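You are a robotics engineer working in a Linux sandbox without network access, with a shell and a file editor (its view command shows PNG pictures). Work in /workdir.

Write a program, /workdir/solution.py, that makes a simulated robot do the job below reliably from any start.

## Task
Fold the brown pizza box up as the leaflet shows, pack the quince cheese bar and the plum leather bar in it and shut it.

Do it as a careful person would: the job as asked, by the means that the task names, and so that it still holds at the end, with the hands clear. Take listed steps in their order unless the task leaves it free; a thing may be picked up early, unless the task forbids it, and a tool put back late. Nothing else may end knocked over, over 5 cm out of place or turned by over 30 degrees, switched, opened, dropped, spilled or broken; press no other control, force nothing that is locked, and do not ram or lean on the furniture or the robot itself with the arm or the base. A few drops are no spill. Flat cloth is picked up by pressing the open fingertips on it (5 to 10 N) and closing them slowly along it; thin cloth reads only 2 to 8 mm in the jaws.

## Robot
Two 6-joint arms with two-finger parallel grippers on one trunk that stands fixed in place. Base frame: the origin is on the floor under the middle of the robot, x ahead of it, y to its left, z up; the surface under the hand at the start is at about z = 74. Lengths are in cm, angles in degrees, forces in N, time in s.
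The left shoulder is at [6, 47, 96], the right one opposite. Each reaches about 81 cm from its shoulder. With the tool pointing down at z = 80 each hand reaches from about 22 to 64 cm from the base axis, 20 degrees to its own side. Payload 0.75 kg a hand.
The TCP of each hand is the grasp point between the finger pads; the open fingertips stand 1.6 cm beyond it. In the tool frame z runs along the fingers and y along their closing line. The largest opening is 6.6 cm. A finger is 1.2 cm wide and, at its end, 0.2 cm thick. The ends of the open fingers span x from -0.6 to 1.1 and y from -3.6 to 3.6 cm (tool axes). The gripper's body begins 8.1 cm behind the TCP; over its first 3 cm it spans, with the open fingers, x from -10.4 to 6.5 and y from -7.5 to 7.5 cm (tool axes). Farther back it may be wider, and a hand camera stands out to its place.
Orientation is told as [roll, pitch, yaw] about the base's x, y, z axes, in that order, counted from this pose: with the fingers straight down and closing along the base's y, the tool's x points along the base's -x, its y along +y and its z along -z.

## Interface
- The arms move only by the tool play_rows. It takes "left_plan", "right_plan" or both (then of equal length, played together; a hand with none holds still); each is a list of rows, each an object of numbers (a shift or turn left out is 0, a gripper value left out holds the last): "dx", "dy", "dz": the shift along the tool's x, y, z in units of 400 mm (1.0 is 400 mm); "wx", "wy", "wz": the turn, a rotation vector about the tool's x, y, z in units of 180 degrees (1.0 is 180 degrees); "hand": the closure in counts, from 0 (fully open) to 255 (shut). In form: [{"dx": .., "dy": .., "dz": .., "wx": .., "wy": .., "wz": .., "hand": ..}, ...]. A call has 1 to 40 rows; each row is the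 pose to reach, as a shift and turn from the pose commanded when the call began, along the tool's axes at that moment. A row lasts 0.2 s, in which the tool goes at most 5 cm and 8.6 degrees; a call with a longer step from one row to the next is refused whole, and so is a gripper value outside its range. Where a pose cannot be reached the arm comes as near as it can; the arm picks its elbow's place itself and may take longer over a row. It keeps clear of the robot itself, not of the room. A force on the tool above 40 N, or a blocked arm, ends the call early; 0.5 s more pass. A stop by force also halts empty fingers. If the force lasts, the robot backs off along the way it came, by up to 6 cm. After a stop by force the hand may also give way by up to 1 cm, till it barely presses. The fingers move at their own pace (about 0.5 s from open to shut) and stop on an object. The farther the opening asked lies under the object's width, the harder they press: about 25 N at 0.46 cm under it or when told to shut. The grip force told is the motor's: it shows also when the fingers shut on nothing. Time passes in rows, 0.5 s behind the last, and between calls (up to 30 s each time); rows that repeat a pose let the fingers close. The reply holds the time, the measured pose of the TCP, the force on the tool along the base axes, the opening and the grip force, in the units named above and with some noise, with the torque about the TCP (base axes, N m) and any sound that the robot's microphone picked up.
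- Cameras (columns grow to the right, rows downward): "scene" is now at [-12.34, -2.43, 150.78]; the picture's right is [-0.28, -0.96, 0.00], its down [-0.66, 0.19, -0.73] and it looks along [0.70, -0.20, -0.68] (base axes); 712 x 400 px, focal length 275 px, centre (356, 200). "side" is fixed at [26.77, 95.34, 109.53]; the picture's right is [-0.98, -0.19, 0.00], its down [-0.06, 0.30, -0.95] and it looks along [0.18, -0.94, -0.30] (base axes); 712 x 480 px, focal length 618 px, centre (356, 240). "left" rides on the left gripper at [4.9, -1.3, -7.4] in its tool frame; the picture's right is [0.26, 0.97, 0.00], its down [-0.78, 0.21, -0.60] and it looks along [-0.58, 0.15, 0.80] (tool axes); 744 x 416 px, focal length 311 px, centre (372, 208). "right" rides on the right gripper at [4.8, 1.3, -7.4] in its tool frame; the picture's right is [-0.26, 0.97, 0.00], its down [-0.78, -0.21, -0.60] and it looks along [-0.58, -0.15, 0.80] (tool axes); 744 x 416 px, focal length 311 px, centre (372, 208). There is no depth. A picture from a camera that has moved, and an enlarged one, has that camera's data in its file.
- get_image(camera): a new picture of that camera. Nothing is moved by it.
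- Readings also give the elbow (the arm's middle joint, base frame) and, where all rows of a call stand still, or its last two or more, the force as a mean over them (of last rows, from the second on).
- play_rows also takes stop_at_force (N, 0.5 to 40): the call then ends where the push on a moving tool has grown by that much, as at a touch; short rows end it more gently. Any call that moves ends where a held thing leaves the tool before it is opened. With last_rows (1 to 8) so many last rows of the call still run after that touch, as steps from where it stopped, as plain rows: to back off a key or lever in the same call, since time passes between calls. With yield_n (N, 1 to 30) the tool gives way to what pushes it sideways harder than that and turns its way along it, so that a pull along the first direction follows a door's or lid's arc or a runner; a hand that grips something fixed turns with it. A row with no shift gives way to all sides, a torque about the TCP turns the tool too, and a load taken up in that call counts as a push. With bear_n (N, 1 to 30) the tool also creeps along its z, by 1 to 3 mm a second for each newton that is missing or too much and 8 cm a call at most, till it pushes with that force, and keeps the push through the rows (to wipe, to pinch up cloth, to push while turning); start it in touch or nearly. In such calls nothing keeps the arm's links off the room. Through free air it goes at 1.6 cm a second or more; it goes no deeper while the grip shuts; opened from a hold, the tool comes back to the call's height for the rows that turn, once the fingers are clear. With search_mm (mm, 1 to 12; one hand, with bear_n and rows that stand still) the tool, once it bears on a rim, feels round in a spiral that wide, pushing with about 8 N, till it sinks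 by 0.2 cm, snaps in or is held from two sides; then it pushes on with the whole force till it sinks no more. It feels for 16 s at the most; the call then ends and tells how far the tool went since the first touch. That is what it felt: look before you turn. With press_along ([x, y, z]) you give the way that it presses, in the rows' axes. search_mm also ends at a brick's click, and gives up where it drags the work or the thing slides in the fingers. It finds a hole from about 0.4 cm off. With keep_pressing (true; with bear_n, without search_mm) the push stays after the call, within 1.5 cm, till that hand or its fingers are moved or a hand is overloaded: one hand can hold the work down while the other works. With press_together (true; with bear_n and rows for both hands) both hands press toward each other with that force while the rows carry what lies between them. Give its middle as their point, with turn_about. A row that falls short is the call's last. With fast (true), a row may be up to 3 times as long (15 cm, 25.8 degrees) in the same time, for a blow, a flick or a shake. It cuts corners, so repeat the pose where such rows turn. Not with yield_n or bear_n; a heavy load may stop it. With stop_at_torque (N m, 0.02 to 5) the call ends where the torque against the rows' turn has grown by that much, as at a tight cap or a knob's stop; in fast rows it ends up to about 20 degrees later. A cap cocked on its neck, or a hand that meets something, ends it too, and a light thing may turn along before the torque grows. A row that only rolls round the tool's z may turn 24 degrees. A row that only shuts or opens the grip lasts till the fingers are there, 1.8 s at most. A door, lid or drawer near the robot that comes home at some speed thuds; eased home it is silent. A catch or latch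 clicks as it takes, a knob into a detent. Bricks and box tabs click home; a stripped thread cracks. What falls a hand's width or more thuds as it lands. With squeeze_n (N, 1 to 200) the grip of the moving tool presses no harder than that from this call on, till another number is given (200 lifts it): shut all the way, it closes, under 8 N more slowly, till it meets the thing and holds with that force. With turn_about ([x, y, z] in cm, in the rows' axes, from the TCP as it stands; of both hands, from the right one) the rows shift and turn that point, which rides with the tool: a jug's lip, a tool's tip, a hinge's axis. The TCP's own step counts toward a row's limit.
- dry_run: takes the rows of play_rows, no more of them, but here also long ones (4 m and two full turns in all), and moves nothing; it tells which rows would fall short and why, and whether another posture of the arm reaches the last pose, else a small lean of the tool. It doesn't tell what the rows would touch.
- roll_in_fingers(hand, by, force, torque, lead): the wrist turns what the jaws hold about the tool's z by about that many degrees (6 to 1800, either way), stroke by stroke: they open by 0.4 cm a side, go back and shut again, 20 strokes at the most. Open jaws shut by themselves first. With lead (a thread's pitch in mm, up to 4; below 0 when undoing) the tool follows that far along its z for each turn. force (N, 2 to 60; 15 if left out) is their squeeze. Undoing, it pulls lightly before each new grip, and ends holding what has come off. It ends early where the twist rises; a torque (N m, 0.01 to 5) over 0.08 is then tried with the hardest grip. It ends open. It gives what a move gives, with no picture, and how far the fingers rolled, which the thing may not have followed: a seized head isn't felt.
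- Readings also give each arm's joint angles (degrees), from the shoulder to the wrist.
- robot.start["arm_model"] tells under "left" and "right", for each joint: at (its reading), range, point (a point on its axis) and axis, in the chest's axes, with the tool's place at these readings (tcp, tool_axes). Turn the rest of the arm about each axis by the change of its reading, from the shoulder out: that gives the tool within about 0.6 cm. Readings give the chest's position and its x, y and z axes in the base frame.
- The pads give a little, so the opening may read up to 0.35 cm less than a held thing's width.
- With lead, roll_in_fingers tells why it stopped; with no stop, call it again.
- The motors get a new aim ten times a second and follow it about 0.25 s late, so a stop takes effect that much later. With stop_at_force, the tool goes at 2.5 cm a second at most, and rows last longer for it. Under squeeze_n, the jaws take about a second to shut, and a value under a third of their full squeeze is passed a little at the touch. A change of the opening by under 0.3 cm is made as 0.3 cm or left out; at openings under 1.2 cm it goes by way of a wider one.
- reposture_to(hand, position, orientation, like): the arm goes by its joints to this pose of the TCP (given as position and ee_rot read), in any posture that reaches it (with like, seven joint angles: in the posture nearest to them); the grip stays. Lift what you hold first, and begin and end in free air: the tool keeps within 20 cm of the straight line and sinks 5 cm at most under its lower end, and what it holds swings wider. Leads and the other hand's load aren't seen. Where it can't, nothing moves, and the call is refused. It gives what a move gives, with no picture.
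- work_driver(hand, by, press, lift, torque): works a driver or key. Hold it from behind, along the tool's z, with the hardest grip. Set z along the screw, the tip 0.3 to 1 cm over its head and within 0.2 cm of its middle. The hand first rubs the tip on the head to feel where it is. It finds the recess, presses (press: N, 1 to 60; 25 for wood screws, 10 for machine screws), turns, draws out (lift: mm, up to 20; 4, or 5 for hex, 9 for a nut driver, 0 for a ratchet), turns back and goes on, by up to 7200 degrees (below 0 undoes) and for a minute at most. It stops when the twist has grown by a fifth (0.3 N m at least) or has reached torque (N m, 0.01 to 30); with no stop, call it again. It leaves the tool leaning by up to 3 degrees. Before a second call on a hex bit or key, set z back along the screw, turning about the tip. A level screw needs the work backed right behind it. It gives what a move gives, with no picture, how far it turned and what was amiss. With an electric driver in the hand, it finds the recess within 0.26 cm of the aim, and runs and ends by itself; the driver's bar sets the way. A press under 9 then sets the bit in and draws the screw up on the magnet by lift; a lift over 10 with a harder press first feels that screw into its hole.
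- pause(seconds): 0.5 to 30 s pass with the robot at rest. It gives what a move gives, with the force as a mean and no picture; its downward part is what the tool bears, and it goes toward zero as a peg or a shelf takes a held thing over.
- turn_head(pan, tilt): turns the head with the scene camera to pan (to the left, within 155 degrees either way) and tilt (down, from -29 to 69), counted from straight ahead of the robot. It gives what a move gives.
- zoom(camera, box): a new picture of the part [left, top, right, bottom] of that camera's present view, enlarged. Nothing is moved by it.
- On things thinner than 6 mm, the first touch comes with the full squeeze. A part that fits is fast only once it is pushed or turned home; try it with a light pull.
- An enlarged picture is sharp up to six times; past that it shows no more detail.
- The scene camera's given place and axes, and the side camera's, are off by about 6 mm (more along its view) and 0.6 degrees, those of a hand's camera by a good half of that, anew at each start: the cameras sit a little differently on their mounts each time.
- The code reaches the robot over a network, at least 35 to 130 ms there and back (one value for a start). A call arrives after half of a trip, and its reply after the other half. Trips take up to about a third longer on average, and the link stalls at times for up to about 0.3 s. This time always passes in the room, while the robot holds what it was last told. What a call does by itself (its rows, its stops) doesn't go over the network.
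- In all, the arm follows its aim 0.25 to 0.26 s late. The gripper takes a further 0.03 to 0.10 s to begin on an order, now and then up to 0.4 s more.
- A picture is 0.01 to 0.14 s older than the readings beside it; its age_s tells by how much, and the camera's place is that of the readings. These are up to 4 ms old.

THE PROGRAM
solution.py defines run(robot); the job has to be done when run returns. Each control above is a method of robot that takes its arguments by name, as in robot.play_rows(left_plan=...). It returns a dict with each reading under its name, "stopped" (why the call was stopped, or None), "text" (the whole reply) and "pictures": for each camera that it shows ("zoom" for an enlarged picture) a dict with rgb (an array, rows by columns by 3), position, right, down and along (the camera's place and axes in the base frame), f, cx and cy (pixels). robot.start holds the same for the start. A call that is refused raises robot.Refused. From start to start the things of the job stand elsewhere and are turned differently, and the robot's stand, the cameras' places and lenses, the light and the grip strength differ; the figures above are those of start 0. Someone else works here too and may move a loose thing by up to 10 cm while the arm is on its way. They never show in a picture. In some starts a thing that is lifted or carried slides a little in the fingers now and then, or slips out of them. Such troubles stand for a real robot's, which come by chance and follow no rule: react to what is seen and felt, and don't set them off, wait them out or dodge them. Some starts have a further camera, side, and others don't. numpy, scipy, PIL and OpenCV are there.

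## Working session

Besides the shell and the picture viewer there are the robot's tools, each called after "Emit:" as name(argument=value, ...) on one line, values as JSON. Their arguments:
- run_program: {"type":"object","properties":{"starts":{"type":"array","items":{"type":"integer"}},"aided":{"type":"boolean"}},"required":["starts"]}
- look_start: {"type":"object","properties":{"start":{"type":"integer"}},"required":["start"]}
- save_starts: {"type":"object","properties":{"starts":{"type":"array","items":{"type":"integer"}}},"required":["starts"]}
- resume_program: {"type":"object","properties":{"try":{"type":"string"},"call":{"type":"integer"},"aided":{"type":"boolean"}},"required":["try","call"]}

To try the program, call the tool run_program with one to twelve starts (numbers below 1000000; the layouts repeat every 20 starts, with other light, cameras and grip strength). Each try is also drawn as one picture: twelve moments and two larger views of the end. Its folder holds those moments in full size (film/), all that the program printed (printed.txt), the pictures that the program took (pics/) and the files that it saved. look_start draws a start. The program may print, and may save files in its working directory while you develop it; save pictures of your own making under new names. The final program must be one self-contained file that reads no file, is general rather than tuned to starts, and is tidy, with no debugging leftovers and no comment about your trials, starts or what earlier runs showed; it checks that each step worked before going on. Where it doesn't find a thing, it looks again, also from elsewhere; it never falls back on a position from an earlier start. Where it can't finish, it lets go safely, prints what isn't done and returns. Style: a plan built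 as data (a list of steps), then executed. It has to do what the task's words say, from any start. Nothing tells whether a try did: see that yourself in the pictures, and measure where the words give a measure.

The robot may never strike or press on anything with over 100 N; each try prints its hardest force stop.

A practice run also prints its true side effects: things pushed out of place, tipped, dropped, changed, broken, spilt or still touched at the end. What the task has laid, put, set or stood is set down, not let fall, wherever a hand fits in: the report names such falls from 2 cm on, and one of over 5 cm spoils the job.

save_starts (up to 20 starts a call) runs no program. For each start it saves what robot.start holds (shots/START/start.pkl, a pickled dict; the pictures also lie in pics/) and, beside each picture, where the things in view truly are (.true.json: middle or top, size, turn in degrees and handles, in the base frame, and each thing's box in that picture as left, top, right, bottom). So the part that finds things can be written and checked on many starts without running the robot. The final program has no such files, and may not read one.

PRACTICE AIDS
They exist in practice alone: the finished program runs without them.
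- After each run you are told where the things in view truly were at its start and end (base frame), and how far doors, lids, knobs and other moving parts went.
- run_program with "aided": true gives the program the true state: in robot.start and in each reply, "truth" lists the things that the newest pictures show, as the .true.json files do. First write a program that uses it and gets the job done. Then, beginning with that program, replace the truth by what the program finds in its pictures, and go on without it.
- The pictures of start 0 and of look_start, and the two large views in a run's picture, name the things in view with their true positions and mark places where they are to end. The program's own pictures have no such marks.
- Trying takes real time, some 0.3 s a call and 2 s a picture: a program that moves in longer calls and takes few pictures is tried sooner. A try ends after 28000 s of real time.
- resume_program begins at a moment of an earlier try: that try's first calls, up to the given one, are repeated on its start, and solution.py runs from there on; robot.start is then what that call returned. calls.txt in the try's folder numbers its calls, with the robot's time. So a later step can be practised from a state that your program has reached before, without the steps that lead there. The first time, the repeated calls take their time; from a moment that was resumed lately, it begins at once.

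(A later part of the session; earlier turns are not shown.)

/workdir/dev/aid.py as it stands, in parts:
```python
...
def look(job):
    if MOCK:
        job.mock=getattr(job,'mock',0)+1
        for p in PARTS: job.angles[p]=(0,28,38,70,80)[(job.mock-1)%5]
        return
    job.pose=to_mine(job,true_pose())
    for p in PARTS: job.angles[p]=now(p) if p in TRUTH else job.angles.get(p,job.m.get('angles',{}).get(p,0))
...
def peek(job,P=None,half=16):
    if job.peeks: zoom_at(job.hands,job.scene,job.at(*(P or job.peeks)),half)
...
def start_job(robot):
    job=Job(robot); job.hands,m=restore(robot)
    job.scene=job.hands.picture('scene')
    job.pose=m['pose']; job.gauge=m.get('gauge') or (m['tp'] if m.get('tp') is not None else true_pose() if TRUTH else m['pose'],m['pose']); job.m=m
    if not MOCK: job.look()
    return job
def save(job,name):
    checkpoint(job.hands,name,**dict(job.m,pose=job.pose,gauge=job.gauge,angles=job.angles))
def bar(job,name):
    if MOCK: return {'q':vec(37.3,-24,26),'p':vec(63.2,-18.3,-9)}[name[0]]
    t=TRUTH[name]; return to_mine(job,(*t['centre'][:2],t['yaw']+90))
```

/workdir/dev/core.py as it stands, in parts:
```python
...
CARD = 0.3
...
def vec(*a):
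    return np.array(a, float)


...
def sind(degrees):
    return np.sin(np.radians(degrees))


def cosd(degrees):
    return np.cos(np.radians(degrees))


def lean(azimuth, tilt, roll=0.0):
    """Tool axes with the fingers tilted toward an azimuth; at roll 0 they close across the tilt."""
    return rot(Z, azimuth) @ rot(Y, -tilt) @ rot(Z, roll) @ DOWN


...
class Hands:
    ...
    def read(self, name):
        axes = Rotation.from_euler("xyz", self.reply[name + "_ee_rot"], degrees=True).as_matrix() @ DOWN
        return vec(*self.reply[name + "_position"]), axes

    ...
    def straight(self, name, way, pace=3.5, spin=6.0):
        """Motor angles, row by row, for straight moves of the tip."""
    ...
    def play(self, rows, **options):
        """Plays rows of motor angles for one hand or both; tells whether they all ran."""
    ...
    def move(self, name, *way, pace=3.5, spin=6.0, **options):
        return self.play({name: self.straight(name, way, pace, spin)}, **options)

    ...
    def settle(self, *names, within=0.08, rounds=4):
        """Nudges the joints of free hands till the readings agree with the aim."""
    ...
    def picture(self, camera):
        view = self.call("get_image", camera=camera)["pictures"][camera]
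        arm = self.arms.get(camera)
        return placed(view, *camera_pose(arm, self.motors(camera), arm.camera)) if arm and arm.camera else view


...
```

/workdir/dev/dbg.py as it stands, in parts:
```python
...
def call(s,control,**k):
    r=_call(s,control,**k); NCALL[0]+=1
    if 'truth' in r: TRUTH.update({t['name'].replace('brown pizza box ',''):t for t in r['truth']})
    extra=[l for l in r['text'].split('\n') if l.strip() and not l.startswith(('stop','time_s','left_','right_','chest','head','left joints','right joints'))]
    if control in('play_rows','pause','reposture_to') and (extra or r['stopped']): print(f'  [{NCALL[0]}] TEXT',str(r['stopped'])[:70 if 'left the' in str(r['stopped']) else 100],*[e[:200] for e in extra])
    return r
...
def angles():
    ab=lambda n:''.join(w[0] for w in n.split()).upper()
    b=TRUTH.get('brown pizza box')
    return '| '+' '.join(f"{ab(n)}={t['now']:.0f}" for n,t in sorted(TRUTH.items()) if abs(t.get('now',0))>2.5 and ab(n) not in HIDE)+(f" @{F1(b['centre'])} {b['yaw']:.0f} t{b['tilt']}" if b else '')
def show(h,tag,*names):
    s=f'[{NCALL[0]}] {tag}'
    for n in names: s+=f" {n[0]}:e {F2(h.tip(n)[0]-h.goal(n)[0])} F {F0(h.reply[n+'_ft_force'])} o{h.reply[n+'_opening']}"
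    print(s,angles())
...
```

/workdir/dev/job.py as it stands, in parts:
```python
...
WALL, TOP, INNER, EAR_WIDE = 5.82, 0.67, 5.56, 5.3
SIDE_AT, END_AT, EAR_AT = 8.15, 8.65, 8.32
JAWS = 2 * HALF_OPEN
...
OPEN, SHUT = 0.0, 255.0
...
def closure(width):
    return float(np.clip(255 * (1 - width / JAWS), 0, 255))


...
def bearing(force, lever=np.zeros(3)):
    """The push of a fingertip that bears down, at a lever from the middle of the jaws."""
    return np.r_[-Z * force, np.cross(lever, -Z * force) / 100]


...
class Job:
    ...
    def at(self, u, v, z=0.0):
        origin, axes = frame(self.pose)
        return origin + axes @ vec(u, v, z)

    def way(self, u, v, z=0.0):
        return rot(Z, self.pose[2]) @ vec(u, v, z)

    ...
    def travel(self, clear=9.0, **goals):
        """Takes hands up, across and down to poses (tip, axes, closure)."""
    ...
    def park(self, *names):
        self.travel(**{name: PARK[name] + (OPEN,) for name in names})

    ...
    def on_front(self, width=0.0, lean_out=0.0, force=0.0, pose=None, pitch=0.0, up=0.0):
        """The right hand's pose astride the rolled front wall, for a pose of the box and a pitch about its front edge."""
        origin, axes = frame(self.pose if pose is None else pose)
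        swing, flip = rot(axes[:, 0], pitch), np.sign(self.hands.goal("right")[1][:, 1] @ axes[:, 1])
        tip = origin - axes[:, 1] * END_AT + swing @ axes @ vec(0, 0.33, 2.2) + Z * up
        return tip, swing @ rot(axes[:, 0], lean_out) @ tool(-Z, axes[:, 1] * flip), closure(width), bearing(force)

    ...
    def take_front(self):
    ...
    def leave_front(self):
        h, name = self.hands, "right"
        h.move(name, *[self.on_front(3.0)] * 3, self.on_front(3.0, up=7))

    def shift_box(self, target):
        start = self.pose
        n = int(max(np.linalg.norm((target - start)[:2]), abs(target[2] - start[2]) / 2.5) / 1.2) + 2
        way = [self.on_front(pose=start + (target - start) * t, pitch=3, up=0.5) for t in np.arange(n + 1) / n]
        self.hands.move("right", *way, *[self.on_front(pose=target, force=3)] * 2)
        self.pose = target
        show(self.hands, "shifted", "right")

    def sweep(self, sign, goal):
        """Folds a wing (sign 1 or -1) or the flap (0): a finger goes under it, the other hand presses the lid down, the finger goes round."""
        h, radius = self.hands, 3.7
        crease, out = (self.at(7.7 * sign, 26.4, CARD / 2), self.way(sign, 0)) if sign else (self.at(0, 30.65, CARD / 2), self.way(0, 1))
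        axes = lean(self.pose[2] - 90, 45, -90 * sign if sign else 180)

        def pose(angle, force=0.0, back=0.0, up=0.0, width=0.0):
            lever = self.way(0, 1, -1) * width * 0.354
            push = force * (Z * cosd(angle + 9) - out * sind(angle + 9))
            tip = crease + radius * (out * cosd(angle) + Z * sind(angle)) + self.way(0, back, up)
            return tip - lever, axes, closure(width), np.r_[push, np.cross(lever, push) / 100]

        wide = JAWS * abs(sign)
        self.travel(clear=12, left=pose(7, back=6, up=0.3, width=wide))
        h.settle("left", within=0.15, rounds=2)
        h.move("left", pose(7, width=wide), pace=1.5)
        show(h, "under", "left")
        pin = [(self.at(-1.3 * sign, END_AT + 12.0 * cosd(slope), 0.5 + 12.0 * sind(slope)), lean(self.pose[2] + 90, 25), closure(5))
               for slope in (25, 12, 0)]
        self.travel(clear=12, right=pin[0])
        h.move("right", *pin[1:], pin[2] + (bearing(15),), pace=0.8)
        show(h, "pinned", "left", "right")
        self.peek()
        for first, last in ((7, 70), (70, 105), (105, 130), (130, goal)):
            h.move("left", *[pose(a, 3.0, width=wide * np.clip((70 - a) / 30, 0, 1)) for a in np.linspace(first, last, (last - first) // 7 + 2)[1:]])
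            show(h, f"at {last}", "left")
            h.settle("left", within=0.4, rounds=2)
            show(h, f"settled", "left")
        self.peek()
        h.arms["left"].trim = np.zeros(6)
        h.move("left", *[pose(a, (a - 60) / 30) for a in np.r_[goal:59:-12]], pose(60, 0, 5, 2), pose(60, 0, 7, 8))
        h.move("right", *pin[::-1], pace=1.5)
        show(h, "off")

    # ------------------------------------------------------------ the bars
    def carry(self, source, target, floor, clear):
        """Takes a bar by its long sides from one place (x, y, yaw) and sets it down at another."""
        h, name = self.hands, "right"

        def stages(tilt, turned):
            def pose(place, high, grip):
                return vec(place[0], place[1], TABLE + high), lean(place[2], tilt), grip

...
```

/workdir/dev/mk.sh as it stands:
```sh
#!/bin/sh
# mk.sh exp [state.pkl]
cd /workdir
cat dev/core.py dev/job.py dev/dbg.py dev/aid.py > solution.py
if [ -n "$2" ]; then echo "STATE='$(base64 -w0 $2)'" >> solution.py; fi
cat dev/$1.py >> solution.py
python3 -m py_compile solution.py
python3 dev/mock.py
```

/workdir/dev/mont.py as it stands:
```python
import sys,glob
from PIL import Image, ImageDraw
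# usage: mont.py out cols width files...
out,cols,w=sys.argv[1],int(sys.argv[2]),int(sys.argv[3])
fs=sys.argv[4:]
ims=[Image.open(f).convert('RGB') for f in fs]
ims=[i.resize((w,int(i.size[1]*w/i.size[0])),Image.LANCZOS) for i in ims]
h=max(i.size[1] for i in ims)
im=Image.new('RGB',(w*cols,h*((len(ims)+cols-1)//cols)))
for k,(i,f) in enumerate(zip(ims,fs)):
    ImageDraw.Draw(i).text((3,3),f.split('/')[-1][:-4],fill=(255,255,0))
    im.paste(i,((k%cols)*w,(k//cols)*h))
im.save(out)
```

Emit:
resume_program(try="055_start0", call=384, aided=true)

```text
start 0: the program ran to its end; ended at 841 s after 77 calls; force stops 0; side effects: none; picture: runs/057_start0/film.png
truly, at the start (base frame, cm): brown pizza box middle [42.2, 10.4, 74.1], turned -10.0 degrees; quince cheese bar middle [37.3, -24.0, 74.8], turned -64.0 degrees; brown pizza box inside top [42.2, 10.5, 74.3], turned -10.0 degrees; plum leather bar middle [63.2, -18.3, 74.8], turned -99.0 degrees; brown pizza box left front ear middle [29.3, 1.3, 74.1], turned to -0.0 degrees (shut 90.0, open 0.0); brown pizza box left side middle [31.3, 12.3, 74.1], turned to -0.0 degrees (shut 90.0, open 0.0); brown pizza box inner wall middle [39.0, -7.4, 74.1], turned to -0.0 degrees (shut 90.0, open 0.0); brown pizza box front wall middle [40.1, -1.0, 74.1], turned to -0.0 degrees (shut 90.0, open 0.0); brown pizza box wall top middle [39.5, -4.2, 74.1], turned to -0.0 degrees (shut 90.0, open 0.0); brown pizza box left back ear middle [33.3, 23.4, 74.1], turned to 0.0 degrees (shut 90.0, open 0.0); brown pizza box back wall middle [44.2, 21.8, 74.1], turned to -0.0 degrees (shut 90.0, open 0.0); brown pizza box right front ear middle [51.0, -2.7, 74.1], turned to -0.0 degrees (shut 90.0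, open 0.0); brown pizza box right side middle [53.1, 8.4, 74.1], turned to -0.0 degrees (shut 90.0, open 0.0); brown pizza box left lid wing middle [36.5, 34.8, 74.1], turned to 0.0 degrees (shut 90.0, open 0.0); brown pizza box right back ear middle [55.0, 19.5, 74.1], turned to 0.0 degrees (shut 90.0, open 0.0)
truly, at the end (base frame, cm): brown pizza box middle [37.7, -16.2, 74.1], turned 2.0 degrees; quince cheese bar middle [50.8, -29.0, 74.8], turned -91.0 degrees; brown pizza box inside top [37.7, -16.1, 74.3], turned 2.0 degrees; plum leather bar middle [63.2, -18.3, 74.8], turned -99.0 degrees; brown pizza box lid middle [36.8, 6.3, 75.8], turned to -1.2 degrees (shut 90.0, open 0.0); brown pizza box right lid wing middle [44.7, 6.7, 78.1], turned to 86.2 degrees (shut 90.0, open 0.0); brown pizza box back wall middle [37.3, -4.7, 74.5], turned to 7.4 degrees (shut 90.0, open 0.0); brown pizza box left lid wing middle [27.2, 6.1, 77.0], turned to 30.3 degrees (shut 90.0, open 0.0); brown pizza box lid flap middle [36.5, 14.8, 79.1], turned to 72.2 degrees (shut 90.0, open 0.0); brown pizza box right back ear middle [42.7, -7.8, 77.1], turned to 92.3 degrees (shut 90.0, open 0.0); brown pizza box left back ear middle [32.1, -8.3, 77.1], turned to 92.3 degrees (shut 90.0, open 0.0); brown pizza box right side middle [45.9, -15.9, 77.1], turned to 88.8 degrees (shut 90.0, open 0.0); brown pizza box left side middle [29.5, -16.6, 77.1], turned to 88.8 degrees (shut 90.0, open 0.0); brown pizza box inner wall middle [38.0, -24.2, 77.2], turned to 98.3 degrees (shut 90.0, open 0.0); brown pizza box wall top middle [38.1, -24.6, 80.0], turned to 80.9 degrees (shut 90.0, open 0.0); brown pizza box right front ear middle [43.3, -24.4, 77.1], turned to 89.6 degrees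 (shut 90.0, open 0.0)
truly, parts that move: brown pizza box left front ear turns from 90 (shut) to 0 (open) degrees: -0 at the start, -0 to -0 on the way, -0 at the end; brown pizza box left side turns from 90 (shut) to 0 (open) degrees: -0 at the start, -0 to 88.8 on the way, 88.8 at the end; brown pizza box inner wall turns from 90 (shut) to 0 (open) degrees: -0 at the start, -0 to 99.5 on the way, 98.3 at the end; brown pizza box front wall turns from 90 (shut) to 0 (open) degrees: -0 at the start, -0 to 89.9 on the way, 89.6 at the end; brown pizza box wall top turns from 90 (shut) to 0 (open) degrees: -0 at the start, -0 to 81.4 on the way, 80.9 at the end; brown pizza box left back ear turns from 90 (shut) to 0 (open) degrees: 0 at the start, 0 to 92.5 on the way, 92.3 at the end; brown pizza box back wall turns from 90 (shut) to 0 (open) degrees: -0 at the start, -0 to 13.3 on the way, 7.4 at the end; brown pizza box right front ear turns from 90 (shut) to 0 (open) degrees: -0 at the start, -0 to 89.6 on the way, 89.6 at the end
W=9 LF=8 RLW=166 @36.4,-13.7,75.6 15 t9
[410] off | BW=10 LF=8 RLW=86 @36.5,-13.8,74.2 15 t0
[416] taken r:e -0.00,-0.17,-0.03 F -4,-4,3 o0.85 | BW=10 LF=8 RLW=86 @36.5,-14.0,74.1 14 t0
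[417] shifted r:e -0.31,-0.20,-0.05 F -8,-8,8 o0.85 | BW=5 LF=8 RLW=86 @36.5,-14.7,74.1 -1 t0
[423] under l:e -0.03,-0.06,-0.03 F -4,6,6 o6.6 | BW=6 L=-3 LF=8 RLW=86 @37.1,-15.9,74.1 1 t0
[427] pinned l:e -0.29,-0.09,-0.44 F -1,0,-3 o6.6 r:e -0.11,-0.38,0.00 F 6,10,20 o4.98 | BW=7 LLW=17 LF=8 RLW=86 @37.7,-16.0,75.2 2 t7
[429] at 70 l:e -0.53,-0.58,0.10 F -10,0,4 o4.59 | BW=7 LLW=68 LF=8 RLW=86 @37.7,-16.0,75.2 2 t7
[431] settled l:e 0.71,0.25,0.12 F 1,-1,-7 o0.26 | BW=7 LLW=30 LF=8 RLW=86 @37.7,-16.0,75.2 2 t7
[432] at 105 l:e 0.60,0.48,-0.16 F -6,4,4 o0.0 | BW=7 LLW=30 LF=8 RLW=86 @37.7,-16.0,75.2 2 t7
[433] settled l:e 0.11,-0.17,0.04 F 6,-4,-8 o0.0 | BW=7 LLW=30 LF=8 RLW=86 @37.7,-16.0,75.2 2 t7
[434] at 130 l:e -0.37,0.08,-0.20 F -6,4,4 o0.0 | BW=7 LLW=30 LF=8 RLW=86 @37.7,-16.0,75.2 2 t7
[435] settled l:e -0.00,0.03,-0.06 F -1,1,-7 o0.0 | BW=7 LLW=30 LF=8 RLW=86 @37.7,-16.0,75.2 2 t7
[436] at 165 l:e -0.85,-0.25,-0.18 F -6,4,5 o0.0 | BW=7 LLW=30 LF=8 RLW=86 @37.7,-16.0,75.2 2 t7
[437] settled l:e -0.06,0.09,-0.04 F -2,1,-7 o0.0 | BW=7 LLW=30 LF=8 RLW=86 @37.7,-16.0,75.2 2 t7
[440] off | BW=7 LLW=30 LF=8 RLW=86 @37.7,-16.1,74.1 2 t0
== checkpoint wings at call 440 t=811.8
[445] under l:e -0.06,-0.17,0.09 F -4,2,5 o0.0 | BW=7 LLW=30 LF=8 RLW=86 @37.7,-16.1,74.1 2 t0
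[449] pinned l:e 0.09,-0.19,-0.02 F -2,1,4 o0.0 r:e 0.04,-0.40,-0.01 F 2,5,20 o4.97 | BW=7 LLW=30 LF=31 RLW=86 @37.7,-16.2,75.2 2 t7
[451] at 70 l:e -0.21,-0.61,0.25 F -1,4,-8 o0.0 | BW=7 LLW=30 LF=88 RLW=86 @37.7,-16.2,75.2 2 t7
[453] settled l:e 0.01,-0.00,-0.00 F 5,-2,-7 o0.0 | BW=7 LLW=30 LF=79 RLW=86 @37.7,-16.2,75.2 2 t7
[454] at 105 l:e -0.09,0.61,-0.40 F -7,7,6 o0.0 | BW=7 LLW=30 LF=104 RLW=86 @37.7,-16.2,75.2 2 t7
[455] settled l:e -0.14,-0.11,-0.07 F 1,3,-4 o0.0 | BW=7 LLW=30 LF=112 RLW=86 @37.7,-16.2,75.2 2 t7
[456] at 130 l:e -0.08,-0.11,-0.03 F -5,5,7 o0.0 | BW=7 LLW=30 LF=134 RLW=86 @37.7,-16.2,75.2 2 t7
[456] settled l:e -0.08,-0.11,-0.03 F -5,5,7 o0.0 | BW=7 LLW=30 LF=134 RLW=86 @37.7,-16.2,75.2 2 t7
[457] at 135 l:e -0.05,-0.09,-0.02 F -6,5,8 o0.0 | BW=7 LLW=30 LF=139 RLW=86 @37.7,-16.2,75.2 2 t7
[457] settled l:e -0.05,-0.09,-0.02 F -6,5,8 o0.0 | BW=7 LLW=30 LF=139 RLW=86 @37.7,-16.2,75.2 2 t7
[460] off | BW=7 LLW=30 LF=72 RLW=86 @37.7,-16.2,74.1 2 t0
== checkpoint flap at call 461 t=840.6
```

```bash
cd /workdir; head -12 runs/057_start0/printed.txt
```

```text
[386] shifted r:e -0.06,0.32,-0.03 F -8,-8,7 o0.85 | BW=13 LF=8 @35.9,-14.1,74.1 11 t0
[393] under l:e -0.14,-0.07,0.04 F -6,5,5 o6.6 | BW=13 LF=8 @35.9,-14.1,74.1 11 t0
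[397] pinned l:e 0.11,0.23,-0.41 F -4,6,1 o6.6 r:e 0.21,0.01,0.76 F 5,11,25 o5.04 | BW=11 L=7 LF=8 RLW=12 @35.9,-13.7,75.9 11 t11
[399] at 70 l:e -0.37,0.28,-0.90 F 11,-2,-19 o5.43 | BW=10 LF=8 RLW=41 @36.9,-12.9,76.1 18 t11
[401] settled l:e -0.10,0.23,-0.28 F 16,-1,-24 o5.08 | BW=10 L=3 LF=8 RLW=51 @36.7,-13.2,76.0 17 t11
[402] at 105 l:e 0.48,0.02,0.79 F 12,0,-12 o3.74 | BW=9 LF=8 RLW=98 @36.4,-13.7,75.6 15 t9
[403] settled l:e -0.06,-0.12,0.32 F 5,5,4 o2.24 | BW=9 LF=8 RLW=107 @36.4,-13.7,75.6 15 t9
[404] at 130 l:e 0.09,-0.42,0.53 F 5,0,5 o0.0 | BW=9 LF=8 RLW=122 @36.4,-13.7,75.6 15 t9
[406] settled l:e -0.08,0.02,-0.10 F 3,-0,6 o0.0 | BW=9 LF=8 RLW=129 @36.4,-13.7,75.6 15 t9
[407] at 165 l:e 0.19,0.09,-0.06 F 1,-1,6 o0.0 | BW=9 LF=8 RLW=166 @36.4,-13.7,75.6 15 t9
[407] settled l:e 0.19,0.09,-0.06 F 1,-1,6 o0.0 | BW=9 LF=8 RLW=166 @36.4,-13.7,75.6 15 t9
[410] off | BW=10 LF=8 RLW=86 @36.5,-13.8,74.2 15 t0
```

```bash
cd /workdir; python3 - <<'E'
s=open('dev/job.py').read()
a=s.index("    def sweep("); b=s.index("    # ------------------------------------------------------------ the bars")
s=s[:a]+'''    def sweep(self, sign, goal):
        """Folds a wing (sign 1 or -1) or the flap (0): a finger goes under it, the other hand presses the lid down, the finger goes round."""
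        h = self.hands
        crease, out = (self.at(7.7 * sign, 26.4, CARD / 2), self.way(sign, 0)) if sign else (self.at(0, 30.65, CARD / 2), self.way(0, 1))
        axes = lean(self.pose[2] - 90, 45, -90 * sign if sign else 180)

        def pose(angle, force=0.0, back=0.0, up=0.0, width=0.0):
            lever, radius = self.way(0, 1, -1) * width * 0.354, np.interp(angle, (10, 60), (4.3 if sign else 3.4, 3.6))
            push = force * (Z * cosd(angle + 9) - out * sind(angle + 9))
            tip = crease + radius * (out * cosd(angle) + Z * sind(angle)) + self.way(0, back, up)
            return tip - lever, axes, closure(width), np.r_[push, np.cross(lever, push) / 100]

        wide, pitch = JAWS * abs(sign), max(0.0, (14 - self.angles["back wall"]) * 0.55)
        h.move("right", self.on_front(pitch=pitch), spin=2)
        self.travel(clear=12, left=pose(7, back=6, up=0.3, width=wide))
        h.settle("left", within=0.15, rounds=2)
        h.move("left", pose(7, width=wide), pace=1.5)
        show(h, "under", "left")
        h.move("right", self.on_front(), spin=2)
        self.leave_front()
        pin = [(self.at(-1.3 * sign, END_AT + 13 * cosd(slope), 0.5 + 13 * sind(slope)), lean(self.pose[2] + 90, 28), closure(5))
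               for slope in (25, 12, 0)]
        self.travel(clear=12, right=pin[0])
        h.move("right", *pin[1:], pin[2] + (bearing(18),), pace=0.8)
        show(h, "pinned", "left", "right")
        h.move("left", *[pose(a, 2.5, width=wide) for a in range(10, 81, 7)])
        show(h, "at 80", "left")
        h.move("left", *[pose(a, 3.0, width=wide * max(0, (104 - a) / 24)) for a in range(80, 129, 6)])
        show(h, "at 128", "left")
        h.settle("left", within=0.4, rounds=2)
        h.move("left", *[pose(a, 3.0 + max(0, a - 150) / 6) for a in np.r_[128:goal:6, goal, goal]])
        h.settle("left", within=0.5, rounds=2)
        show(h, "over", "left")
        h.arms["left"].trim = np.zeros(6)
        h.move("left", *[pose(a, (a - 60) / 30) for a in np.r_[goal:59:-12]], pose(60, 0, 5, 2), pose(60, 0, 7, 8))
        h.move("right", *pin[::-1], pace=1.5)
        show(h, "off")

'''+s[b:]
s=s.replace("*way, *[self.on_front(pose=target, force=3)] * 2)","*way, *[self.on_front(pose=target, force=3)] * 2, spin=2.5)")
open('dev/job.py','w').write(s)
E
cat > dev/y2.py <<'E'
def run(robot):
    job=start_job(robot); h=job.hands; r,l='right','left'; HIDE.update(['LBE','RBE','LFE','RFE','FW','LS','RS','IW','WT'])
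    job.peeks=(0,24,3); job.look()
    job.shift_box(vec(36,-14,12)); job.look()
    job.sweep(1,167); job.look()
    job.take_front(); job.shift_box(vec(37,-14,0)); job.look()
    job.sweep(-1,167); job.look(); save(job,'wings')
    job.take_front(); job.sweep(0,138); job.peek(); job.look(); save(job,'flap')
E
sh dev/mk.sh y2 runs/055_start0/state_hover.pkl
```

```text
MOCK: hands 2.1 apart in play 15
MOCK: hands 1.8 apart in play 16
MOCK: body low/near left [25.2 17.  87.2] [18.6 18.2 89. ]
MOCK: body low/near left [24.9 17.1 84.5] [18.5 18.2 86.4]
MOCK: body low/near left [24.7 17.1 82.3] [18.4 18.2 84.2]
MOCK: body low/near left [24.8 16.9 80.3] [18.5 18.1 82.1]
... 14 in all
mock ok
```

```bash
cd /workdir; sed -i 's/vec(37,-14,0)/vec(38,-14,0)/' dev/y2.py; sh dev/mk.sh y2 runs/055_start0/state_hover.pkl
```

```text
MOCK: hands 2.1 apart in play 15
MOCK: hands 1.8 apart in play 16
mock ok
```

Emit:
resume_program(try="055_start0", call=384, aided=true)

```text
start 0: the program ran to its end; ended at 851 s after 69 calls; force stops 0; side effects: none; picture: runs/058_start0/film.png
truly, at the start (base frame, cm): brown pizza box middle [42.2, 10.4, 74.1], turned -10.0 degrees; quince cheese bar middle [37.3, -24.0, 74.8], turned -64.0 degrees; brown pizza box inside top [42.2, 10.5, 74.3], turned -10.0 degrees; plum leather bar middle [63.2, -18.3, 74.8], turned -99.0 degrees; brown pizza box left front ear middle [29.3, 1.3, 74.1], turned to -0.0 degrees (shut 90.0, open 0.0); brown pizza box left side middle [31.3, 12.3, 74.1], turned to -0.0 degrees (shut 90.0, open 0.0); brown pizza box inner wall middle [39.0, -7.4, 74.1], turned to -0.0 degrees (shut 90.0, open 0.0); brown pizza box front wall middle [40.1, -1.0, 74.1], turned to -0.0 degrees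 (shut 90.0, open 0.0); brown pizza box wall top middle [39.5, -4.2, 74.1], turned to -0.0 degrees (shut 90.0, open 0.0); brown pizza box left back ear middle [33.3, 23.4, 74.1], turned to 0.0 degrees (shut 90.0, open 0.0); brown pizza box back wall middle [44.2, 21.8, 74.1], turned to -0.0 degrees (shut 90.0, open 0.0); brown pizza box right front ear middle [51.0, -2.7, 74.1], turned to -0.0 degrees (shut 90.0, open 0.0); brown pizza box right side middle [53.1, 8.4, 74.1], turned to -0.0 degrees (shut 90.0, open 0.0); brown pizza box left lid wing middle [36.5, 34.8, 74.1], turned to 0.0 degrees (shut 90.0, open 0.0); brown pizza box right back ear middle [55.0, 19.5, 74.1], turned to 0.0 degrees (shut 90.0, open 0.0)
truly, at the end (base frame, cm): brown pizza box middle [39.6, -15.9, 74.1], turned 3.0 degrees; quince cheese bar middle [50.8, -29.0, 74.8], turned -91.0 degrees; brown pizza box inside top [39.6, -15.7, 74.3], turned 3.0 degrees; plum leather bar middle [63.2, -18.3, 74.8], turned -99.0 degrees; brown pizza box lid middle [38.5, 6.5, 76.3], turned to -1.2 degrees (shut 90.0, open 0.0); brown pizza box right lid wing middle [46.0, 6.9, 78.6], turned to 93.6 degrees (shut 90.0, open 0.0); brown pizza box left lid wing middle [30.9, 6.1, 78.6], turned to 91.8 degrees (shut 90.0, open 0.0); brown pizza box lid flap middle [38.1, 14.9, 80.0], turned to 73.9 degrees (shut 90.0, open 0.0); brown pizza box back wall middle [39.0, -4.4, 74.6], turned to 9.8 degrees (shut 90.0, open 0.0); brown pizza box right back ear middle [44.5, -7.4, 77.1], turned to 92.3 degrees (shut 90.0, open 0.0); brown pizza box left back ear middle [33.9, -8.0, 77.1], turned to 92.3 degrees (shut 90.0, open 0.0); brown pizza box right side middle [47.8, -15.5, 77.1], turned to 88.8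 degrees (shut 90.0, open 0.0); brown pizza box left side middle [31.4, -16.3, 77.1], turned to 88.8 degrees (shut 90.0, open 0.0); brown pizza box inner wall middle [40.0, -23.9, 77.2], turned to 97.8 degrees (shut 90.0, open 0.0); brown pizza box wall top middle [40.0, -24.2, 80.0], turned to 81.4 degrees (shut 90.0, open 0.0); brown pizza box right front ear middle [45.3, -24.0, 77.1], turned to 89.6 degrees (shut 90.0, open 0.0)
truly, parts that move: brown pizza box left front ear turns from 90 (shut) to 0 (open) degrees: -0 at the start, -0 to -0 on the way, -0 at the end; brown pizza box left side turns from 90 (shut) to 0 (open) degrees: -0 at the start, -0 to 88.8 on the way, 88.8 at the end; brown pizza box inner wall turns from 90 (shut) to 0 (open) degrees: -0 at the start, -0 to 99.5 on the way, 97.8 at the end; brown pizza box front wall turns from 90 (shut) to 0 (open) degrees: -0 at the start, -0 to 89.9 on the way, 89.6 at the end; brown pizza box wall top turns from 90 (shut) to 0 (open) degrees: -0 at the start, -0 to 81.9 on the way, 81.4 at the end; brown pizza box left back ear turns from 90 (shut) to 0 (open) degrees: 0 at the start, 0 to 92.5 on the way, 92.3 at the end; brown pizza box back wall turns from 90 (shut) to 0 (open) degrees: -0 at the start, -0 to 13.3 on the way, 9.8 at the end; brown pizza box right front ear turns from 90 (shut) to 0 (open) degrees: -0 at the start, -0 to 89.6 on the way, 89.6 at the end
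[386] shifted r:e -0.05,0.29,-0.03 F -9,-9,8 o0.85 | BW=13 LF=8 @35.9,-14.2,74.1 11 t0
[391] under l:e -0.20,0.09,-0.09 F -6,5,6 o6.6 | BW=13 LF=8 @36.2,-13.7,74.5 11 t1
[397] pinned l:e 0.12,0.44,-0.45 F -1,2,1 o6.6 r:e 0.27,-0.51,0.17 F 1,4,24 o5.04 | BW=10 LF=8 RLW=31 @35.8,-13.9,76.0 10 t10
[398] at 80 l:e 0.21,0.54,-0.41 F 13,-2,-11 o6.6 | BW=10 LF=8 RLW=103 @35.7,-14.0,75.6 10 t10
[399] at 128 l:e -0.58,-0.24,-0.10 F 4,-1,3 o3.31 | BW=10 LF=8 RLW=162 @35.7,-14.0,75.6 10 t10
[401] over l:e 0.28,0.36,-0.06 F -2,3,16 o0.0 | BW=10 LF=8 RLW=172 @35.7,-14.0,75.6 10 t10
[403] off | BW=10 LF=8 RLW=94 @35.7,-14.1,74.1 10 t0
[409] taken r:e -0.00,-0.26,-0.06 F 1,1,8 o0.85 | BW=10 LF=8 RLW=94 @35.8,-14.4,74.1 10 t0
[410] shifted r:e 0.01,-0.32,-0.06 F -11,-8,10 o0.85 | BW=10 LF=8 RLW=94 @37.9,-14.9,74.1 -1 t0
[416] under l:e -0.07,-0.01,0.11 F -4,5,5 o6.6 | BW=10 LF=8 RLW=94 @38.0,-15.1,74.4 -1 t2
[422] pinned l:e -0.24,-0.09,-0.21 F -0,1,-0 o6.6 r:e 0.27,-0.53,0.05 F 2,5,23 o4.95 | BW=10 LLW=21 LF=8 RLW=94 @39.7,-15.2,75.6 3 t10
[423] at 80 l:e 0.10,0.19,-0.23 F -12,6,4 o6.6 | BW=10 LLW=95 LF=8 RLW=94 @39.8,-15.2,75.6 3 t10
[424] at 128 l:e -0.02,0.16,-0.10 F -10,5,7 o2.77 | BW=10 LLW=151 LF=8 RLW=94 @39.8,-15.2,75.6 3 t10
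[425] over l:e -0.11,0.41,-0.16 F -10,11,20 o0.0 | BW=10 LLW=172 LF=8 RLW=94 @39.8,-15.2,75.6 3 t10
[427] off | BW=10 LLW=92 LF=8 RLW=94 @39.8,-15.4,74.1 3 t0
== checkpoint wings at call 427 t=806.3
[433] taken r:e 0.00,-0.15,0.04 F 3,2,7 o0.85 | BW=10 LLW=92 LF=8 RLW=94 @39.8,-15.6,74.1 3 t0
[439] under l:e -0.06,-0.25,0.19 F -6,4,5 o0.0 | BW=10 LLW=92 LF=8 RLW=94 @39.7,-15.6,74.4 3 t1
[445] pinned l:e 0.17,-0.18,0.07 F -2,2,2 o0.0 r:e 0.10,-0.40,0.08 F 8,14,20 o4.93 | BW=10 LLW=92 LF=32 RLW=94 @39.6,-15.7,75.6 3 t10
[446] at 80 l:e -0.16,-0.31,0.09 F -4,6,4 o0.0 | BW=10 LLW=92 LF=88 RLW=94 @39.6,-15.7,75.6 3 t10
[447] at 128 l:e -0.30,-0.37,0.15 F -6,6,7 o0.0 | BW=10 LLW=92 LF=130 RLW=94 @39.6,-15.7,75.6 3 t10
[450] over l:e 0.09,0.34,-0.12 F -6,6,9 o0.0 | BW=10 LLW=92 LF=135 RLW=94 @39.6,-15.7,75.6 3 t10
[452] off | BW=10 LLW=92 LF=74 RLW=94 @39.6,-15.9,74.1 3 t0
== checkpoint flap at call 453 t=850.5
```

```bash
cd /workdir; head -8 runs/058_start0/printed.txt
```

```text
[386] shifted r:e -0.05,0.29,-0.03 F -9,-9,8 o0.85 | BW=13 LF=8 @35.9,-14.2,74.1 11 t0
[391] under l:e -0.20,0.09,-0.09 F -6,5,6 o6.6 | BW=13 LF=8 @36.2,-13.7,74.5 11 t1
[397] pinned l:e 0.12,0.44,-0.45 F -1,2,1 o6.6 r:e 0.27,-0.51,0.17 F 1,4,24 o5.04 | BW=10 LF=8 RLW=31 @35.8,-13.9,76.0 10 t10
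[398] at 80 l:e 0.21,0.54,-0.41 F 13,-2,-11 o6.6 | BW=10 LF=8 RLW=103 @35.7,-14.0,75.6 10 t10
[399] at 128 l:e -0.58,-0.24,-0.10 F 4,-1,3 o3.31 | BW=10 LF=8 RLW=162 @35.7,-14.0,75.6 10 t10
[401] over l:e 0.28,0.36,-0.06 F -2,3,16 o0.0 | BW=10 LF=8 RLW=172 @35.7,-14.0,75.6 10 t10
[403] off | BW=10 LF=8 RLW=94 @35.7,-14.1,74.1 10 t0
[409] taken r:e -0.00,-0.26,-0.06 F 1,1,8 o0.85 | BW=10 LF=8 RLW=94 @35.8,-14.4,74.1 10 t0
```

```bash
cd /workdir
python3 - <<'E'
s=open('dev/job.py').read()
s+='''
    # ------------------------------------------------------------ the lid
    def on_lid(self, wall, lid, far):
        """The left fingertips' pose against the lid's outer face, far from its crease."""
        def heading(angle):
            return self.way(0, cosd(angle), sind(angle))

        tip = self.at(0, END_AT, CARD / 2) + WALL * heading(wall) + far * heading(wall + lid) + 0.5 * heading(wall + lid - 90)
        return tip, lean(self.pose[2] - 90, 45, 180), SHUT

    def on_flap(self, lid, flap, back=0.0):
        """The right fingertips' pose against the flap's outer face."""
        def heading(angle):
            return self.way(0, cosd(angle), sind(angle))

        tip = self.at(0, END_AT, CARD / 2 + WALL) + 16.17 * heading(90 + lid) + 2.8 * heading(90 + lid + flap) + 0.3 * heading(lid + flap)
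        return tip + self.way(0, -back, back / 3), lean(self.pose[2] + 90, 50), SHUT

    def shut_lid(self):
        h = self.hands
        self.take_front()
        h.move("right", self.on_front(force=6))
        tip, axes, _ = self.on_lid(3, 0, 14)
        self.travel(clear=13, left=(tip + self.way(0, 6), axes, SHUT))
        h.move("left", *[self.on_lid(wall, 0, 14) for wall in range(3, 90, 4)], *[self.on_lid(90, lid, 14) for lid in range(0, 13, 4)], pace=1.5)
        show(h, "up", "left")
        self.peek()
        h.move("right", *[self.on_front(3.0)] * 3, self.on_front(3.0, up=4.6))
        h.move("right", (self.at(0, -16, 9), lean(self.pose[2] + 90, 30), SHUT))
        self.travel(right=self.on_flap(64, 70, 3))
        h.move("left", *[self.on_lid(90, lid, 14 - lid / 30) for lid in range(16, 65, 4)], pace=1.5)
        h.settle("left", "right", within=0.15, rounds=2)
        show(h, "low", "left", "right")
        self.peek()
        h.move("right", *[self.on_flap(64, flap) for flap in range(70, 111, 8)], pace=1.0)
        show(h, "pushed", "left", "right")
        self.peek()
        lids = range(66, 79, 2)
        h.play({"left": h.straight("left", [self.on_lid(90, lid, 11.9) for lid in lids]), "right": h.straight("right", [self.on_flap(lid, 110) for lid in lids])})
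        show(h, "in", "left", "right")
        self.peek()
        h.move("right", self.on_flap(78, 110, 6), pace=1.0)
        h.move("left", *[self.on_lid(90, lid, 11.9) for lid in np.r_[80:93:2, 92, 92]])
        show(h, "shut", "left")
        self.peek()
        h.move("left", *[self.on_lid(90, lid, 11.9) for lid in (89, 86, 80, 60)], pace=1.0)
        show(h, "off", "left")
'''
open('dev/job.py','w').write(s)
E
cat > dev/y3.py <<'E'
def run(robot):
    job=start_job(robot); h=job.hands; r,l='right','left'; HIDE.update(['LBE','RBE','LFE','RFE','FW','LS','RS','IW','WT'])
    job.peeks=(0,-2,6); job.look()
    job.take_front(); job.shift_box(vec(37,-6,0)); job.leave_front(); job.park(l,r); h.picture('scene'); job.look()
    for name,v in (('quince cheese bar',-2.2),('plum leather bar',3.2)):
        job.carry(bar(job,name),np.r_[job.at(0,v)[:2],job.pose[2]],CARD,8.5)
    job.peek(); job.look(); save(job,'packed')
    job.shut_lid(); job.park(l,r); h.call('pause',seconds=5); job.peek(); h.picture('scene'); show(h,'end')
E
sh dev/mk.sh y3 runs/058_start0/state_flap.pkl
```

```text
mock ok
```

Emit:
resume_program(try="058_start0", call=453, aided=true)

```text
start 0: the program ran to its end; ended at 970 s after 60 calls; force stops 0; side effects: none; picture: runs/059_start0/film.png
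truly, at the start (base frame, cm): brown pizza box middle [42.2, 10.4, 74.1], turned -10.0 degrees; quince cheese bar middle [37.3, -24.0, 74.8], turned -64.0 degrees; brown pizza box inside top [42.2, 10.5, 74.3], turned -10.0 degrees; plum leather bar middle [63.2, -18.3, 74.8], turned -99.0 degrees; brown pizza box left front ear middle [29.3, 1.3, 74.1], turned to -0.0 degrees (shut 90.0, open 0.0); brown pizza box left side middle [31.3, 12.3, 74.1], turned to -0.0 degrees (shut 90.0, open 0.0); brown pizza box inner wall middle [39.0, -7.4, 74.1], turned to -0.0 degrees (shut 90.0, open 0.0); brown pizza box front wall middle [40.1, -1.0, 74.1], turned to -0.0 degrees (shut 90.0, open 0.0); brown pizza box wall top middle [39.5, -4.2, 74.1], turned to -0.0 degrees (shut 90.0, open 0.0); brown pizza box left back ear middle [33.3, 23.4, 74.1], turned to 0.0 degrees (shut 90.0, open 0.0); brown pizza box back wall middle [44.2, 21.8, 74.1], turned to -0.0 degrees (shut 90.0, open 0.0); brown pizza box right front ear middle [51.0, -2.7, 74.1], turned to -0.0 degrees (shut 90.0, open 0.0); brown pizza box right side middle [53.1, 8.4, 74.1], turned to -0.0 degrees (shut 90.0, open 0.0); brown pizza box left lid wing middle [36.5, 34.8, 74.1], turned to 0.0 degrees (shut 90.0, open 0.0); brown pizza box right back ear middle [55.0, 19.5, 74.1], turned to 0.0 degrees (shut 90.0, open 0.0)
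truly, at the end (base frame, cm): brown pizza box middle [36.8, -7.3, 74.1], turned -2.0 degrees; quince cheese bar middle [54.8, -23.4, 74.8], turned -92.0 degrees; brown pizza box inside top [36.8, -7.1, 74.3], turned -2.0 degrees; plum leather bar middle [36.8, -4.1, 75.1], turned -92.0 degrees; brown pizza box wall top middle [36.5, -15.6, 80.0], turned to 81.5 degrees (shut 90.0, open 0.0); brown pizza box front wall middle [36.5, -15.9, 77.1], turned to 89.6 degrees (shut 90.0, open 0.0); brown pizza box inner wall middle [36.5, -15.2, 77.2], turned to 97.7 degrees (shut 90.0, open 0.0); brown pizza box lid flap middle [36.5, -14.8, 76.9], turned to 86.5 degrees (shut 90.0, open 0.0); brown pizza box right front ear middle [41.7, -15.8, 77.1], turned to 89.6 degrees (shut 90.0, open 0.0); brown pizza box lid middle [36.8, -6.6, 79.6], turned to 93.5 degrees (shut 90.0, open 0.0); brown pizza box left side middle [28.7, -6.9, 77.1], turned to 89.6 degrees (shut 90.0, open 0.0); brown pizza box left lid wing middle [29.2, -6.6, 77.3], turned to 91.2 degrees (shut 90.0, open 0.0); brown pizza box right lid wing middle [44.4, -7.2, 77.4], turned to 93.1 degrees (shut 90.0, open 0.0); brown pizza box right side middle [45.0, -7.6, 77.1], turned to 89.6 degrees (shut 90.0, open 0.0); brown pizza box left back ear middle [31.9, 1.2, 77.1], turned to 90.7 degrees (shut 90.0, open 0.0); brown pizza box back wall middle [37.2, 1.4, 77.1], turned to 88.8 degrees (shut 90.0, open 0.0)
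truly, parts that move: brown pizza box left front ear turns from 90 (shut) to 0 (open) degrees: -0 at the start, -0 to 89.6 on the way, 89.6 at the end; brown pizza box left side turns from 90 (shut) to 0 (open) degrees: -0 at the start, -0 to 89.6 on the way, 89.6 at the end; brown pizza box inner wall turns from 90 (shut) to 0 (open) degrees: -0 at the start, -0 to 99.5 on the way, 97.7 at the end; brown pizza box front wall turns from 90 (shut) to 0 (open) degrees: -0 at the start, -0 to 89.9 on the way, 89.6 at the end; brown pizza box wall top turns from 90 (shut) to 0 (open) degrees: -0 at the start, -0 to 82.1 on the way, 81.5 at the end; brown pizza box left back ear turns from 90 (shut) to 0 (open) degrees: 0 at the start, 0 to 93 on the way, 90.7 at the end; brown pizza box back wall turns from 90 (shut) to 0 (open) degrees: -0 at the start, -0 to 88.8 on the way, 88.8 at the end; brown pizza box right front ear turns from 90 (shut) to 0 (open) degrees: -0 at the start, -0 to 89.6 on the way, 89.6 at the end
[460] taken r:e 0.05,0.02,-0.03 F 2,1,8 o0.85 | BW=10 LLW=92 LF=74 RLW=94 @39.6,-15.9,74.1 3 t0
[461] shifted r:e -0.19,-0.07,-0.10 F -9,-9,4 o0.85 | BW=10 LLW=92 LF=74 RLW=94 @36.6,-6.6,74.1 -1 t0
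[471] take r:e 0.04,-0.66,-0.14 F -5,-3,5 o0.0 | BW=10 LLW=92 LF=74 RLW=94 @36.6,-6.6,74.1 -1 t0
[474] put r:e -0.10,0.06,0.01 F 1,0,4 o6.01 | BW=10 LLW=92 LF=74 RLW=94 @36.6,-6.6,74.1 -1 t0
[479] take r:e 0.09,0.23,0.07 F -12,-9,4 o4.58 | BW=10 LLW=92 LF=74 RLW=94 @36.6,-6.6,74.1 -1 t0
[482] put r:e -0.13,0.30,0.00 F -4,-8,5 o6.08 | BW=9 LLW=92 LF=74 RLW=94 @36.3,-6.2,74.1 -3 t0
== checkpoint packed at call 484 t=915.1
[487] taken r:e 0.12,-0.11,0.04 F 2,2,6 o0.85 | BW=9 LLW=92 LF=74 RLW=94 @36.3,-6.4,74.1 -3 t0
[491] up l:e 0.01,0.12,-0.04 F -6,9,3 o0.0 | BW=9 LLW=92 L=41 LF=74 RLW=94 @36.3,-6.4,74.2 -3 t0
[499] low l:e 0.03,-0.07,0.03 F -5,9,4 o0.0 r:e -0.03,0.12,0.10 F 4,1,-6 o0.0 | BW=87 LLW=92 L=64 LF=74 RLW=94 @36.8,-7.6,74.1 -2 t0
[501] pushed l:e 0.04,-0.09,-0.02 F -5,8,4 o0.0 r:e 0.06,-0.32,-0.02 F -8,-8,4 o0.0 | BW=85 LLW=92 L=66 LF=122 RLW=94 @36.8,-7.6,74.1 -2 t0
[503] in l:e 0.11,0.05,-0.06 F -7,11,7 o0.0 r:e 0.23,-0.27,0.03 F 1,-1,3 o0.0 | BW=87 LLW=91 L=80 LF=126 RLW=93 @36.8,-7.3,74.1 -2 t0
[506] shut l:e 0.04,-0.12,0.02 F -8,10,5 o0.0 | BW=89 LLW=91 L=94 LF=86 RLW=93 @36.8,-7.3,74.1 -2 t0
[508] off l:e -0.08,-0.12,-0.23 F 8,-13,-6 o0.0 | BW=89 LLW=91 L=94 LF=86 RLW=93 @36.8,-7.3,74.1 -2 t0
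[513] end | BW=89 LLW=91 L=94 LF=86 RLW=93 @36.8,-7.3,74.1 -2 t0
```

```bash
cd /workdir; python3 dev/mont.py tmp/m.png 3 520 $(ls runs/059_start0/pics/*zoom.png | tail -7)
```

```text
(no output)
```

View /workdir/tmp/m.png

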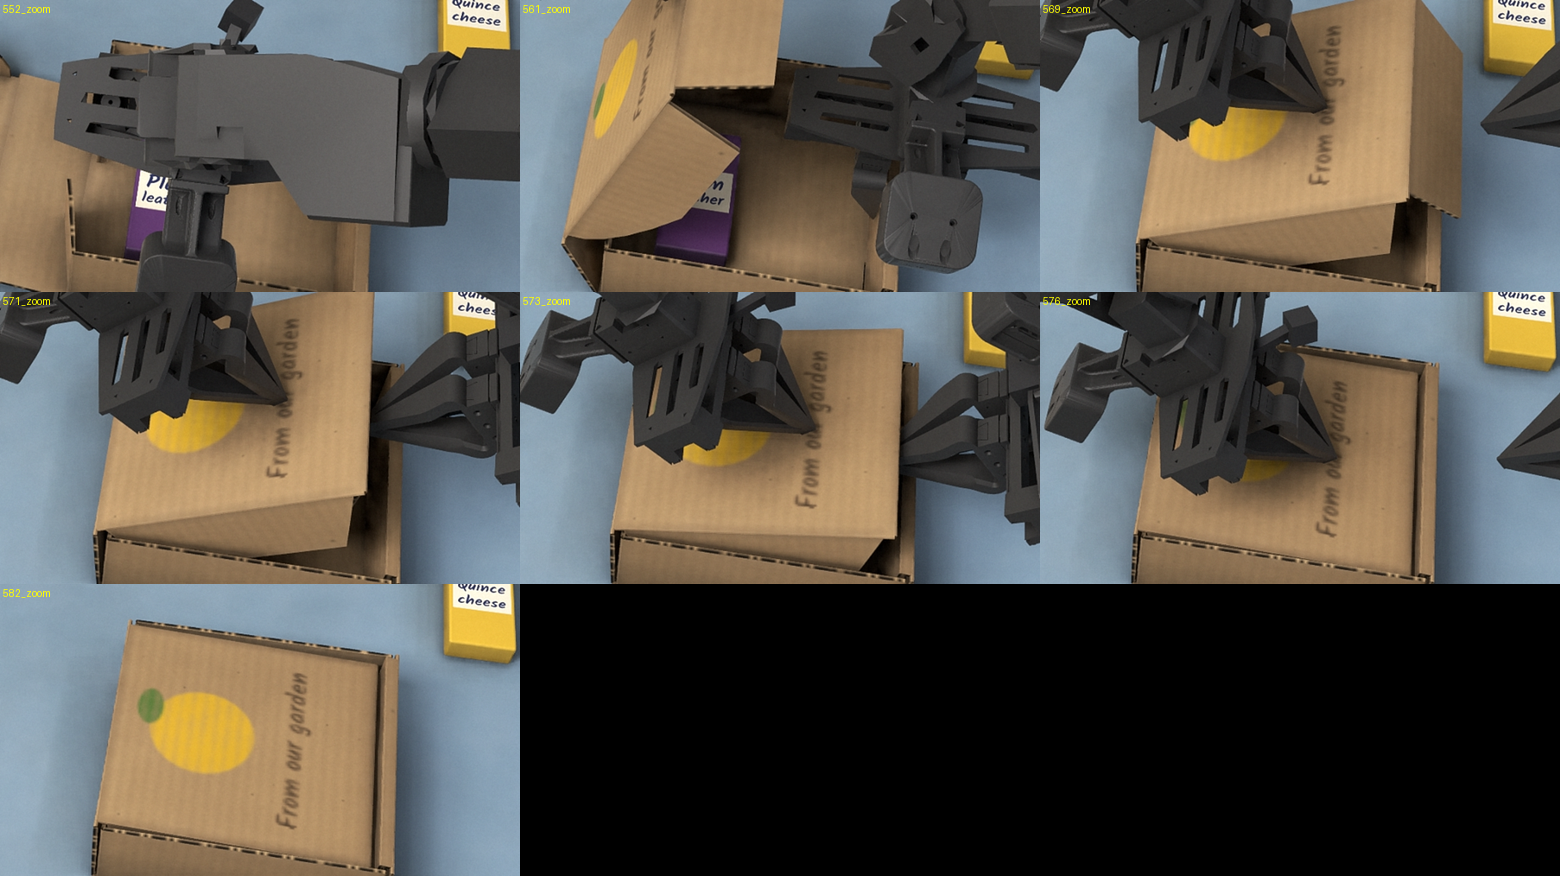

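```bash
cd /workdir
cp -r dev dev_059; cat dev/lay.py; python3 dev/mont.py tmp/m.png 4 480 $(for i in 1 2 3 5 6 8 9 11 12 15 17 18; do ls shots/$i/pics/*scene.png; done)
```

```text
import pickle,json,numpy as np,cv2
exec(open('dev/core.py').read())
tiles=[]
for s in range(20):
    st=pickle.load(open(f'shots/{s}/start.pkl','rb')); T={}
    import glob
    for f in glob.glob(f'shots/{s}/pics/*.true.json'):
        for t in json.load(open(f))['things']: T[t['name']]=t
    g=lambda n:(f"({T[n]['centre'][0]:.0f},{T[n]['centre'][1]:.0f},{T[n]['yaw']:.0f})" if n in T else '-')
    print(s,g('brown pizza box'),g('quince cheese bar'),g('plum leather bar'),[n for n in T if 'pizza' not in n and 'bar' not in n],list(st['pictures']))
    v=st['pictures']['scene']
    xs,ys=np.arange(85,5,-.4),np.arange(80,-60,-.4)
    grid=np.stack(np.meshgrid(xs,ys,[74.],indexing='ij'),-1)[:,:,0]
    im=sample(v['rgb'],project(v,grid)).copy()
    for x in (20,40,60): cv2.line(im,(0,int((85-x)/.4)),(350,int((85-x)/.4)),(255,255,0),1)
    for y in (-40,-20,0,20,40): cv2.line(im,(int((80-y)/.4),0),(int((80-y)/.4),200),(255,0,0) if y==0 else (255,255,0),1)
    cv2.putText(im,str(s),(3,15),0,.6,(255,0,255),2); tiles.append(im)
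cv2.imwrite('tmp/a.png',np.vstack([np.hstack(tiles[i:i+5]) for i in range(0,20,5)])[...,::-1])
```

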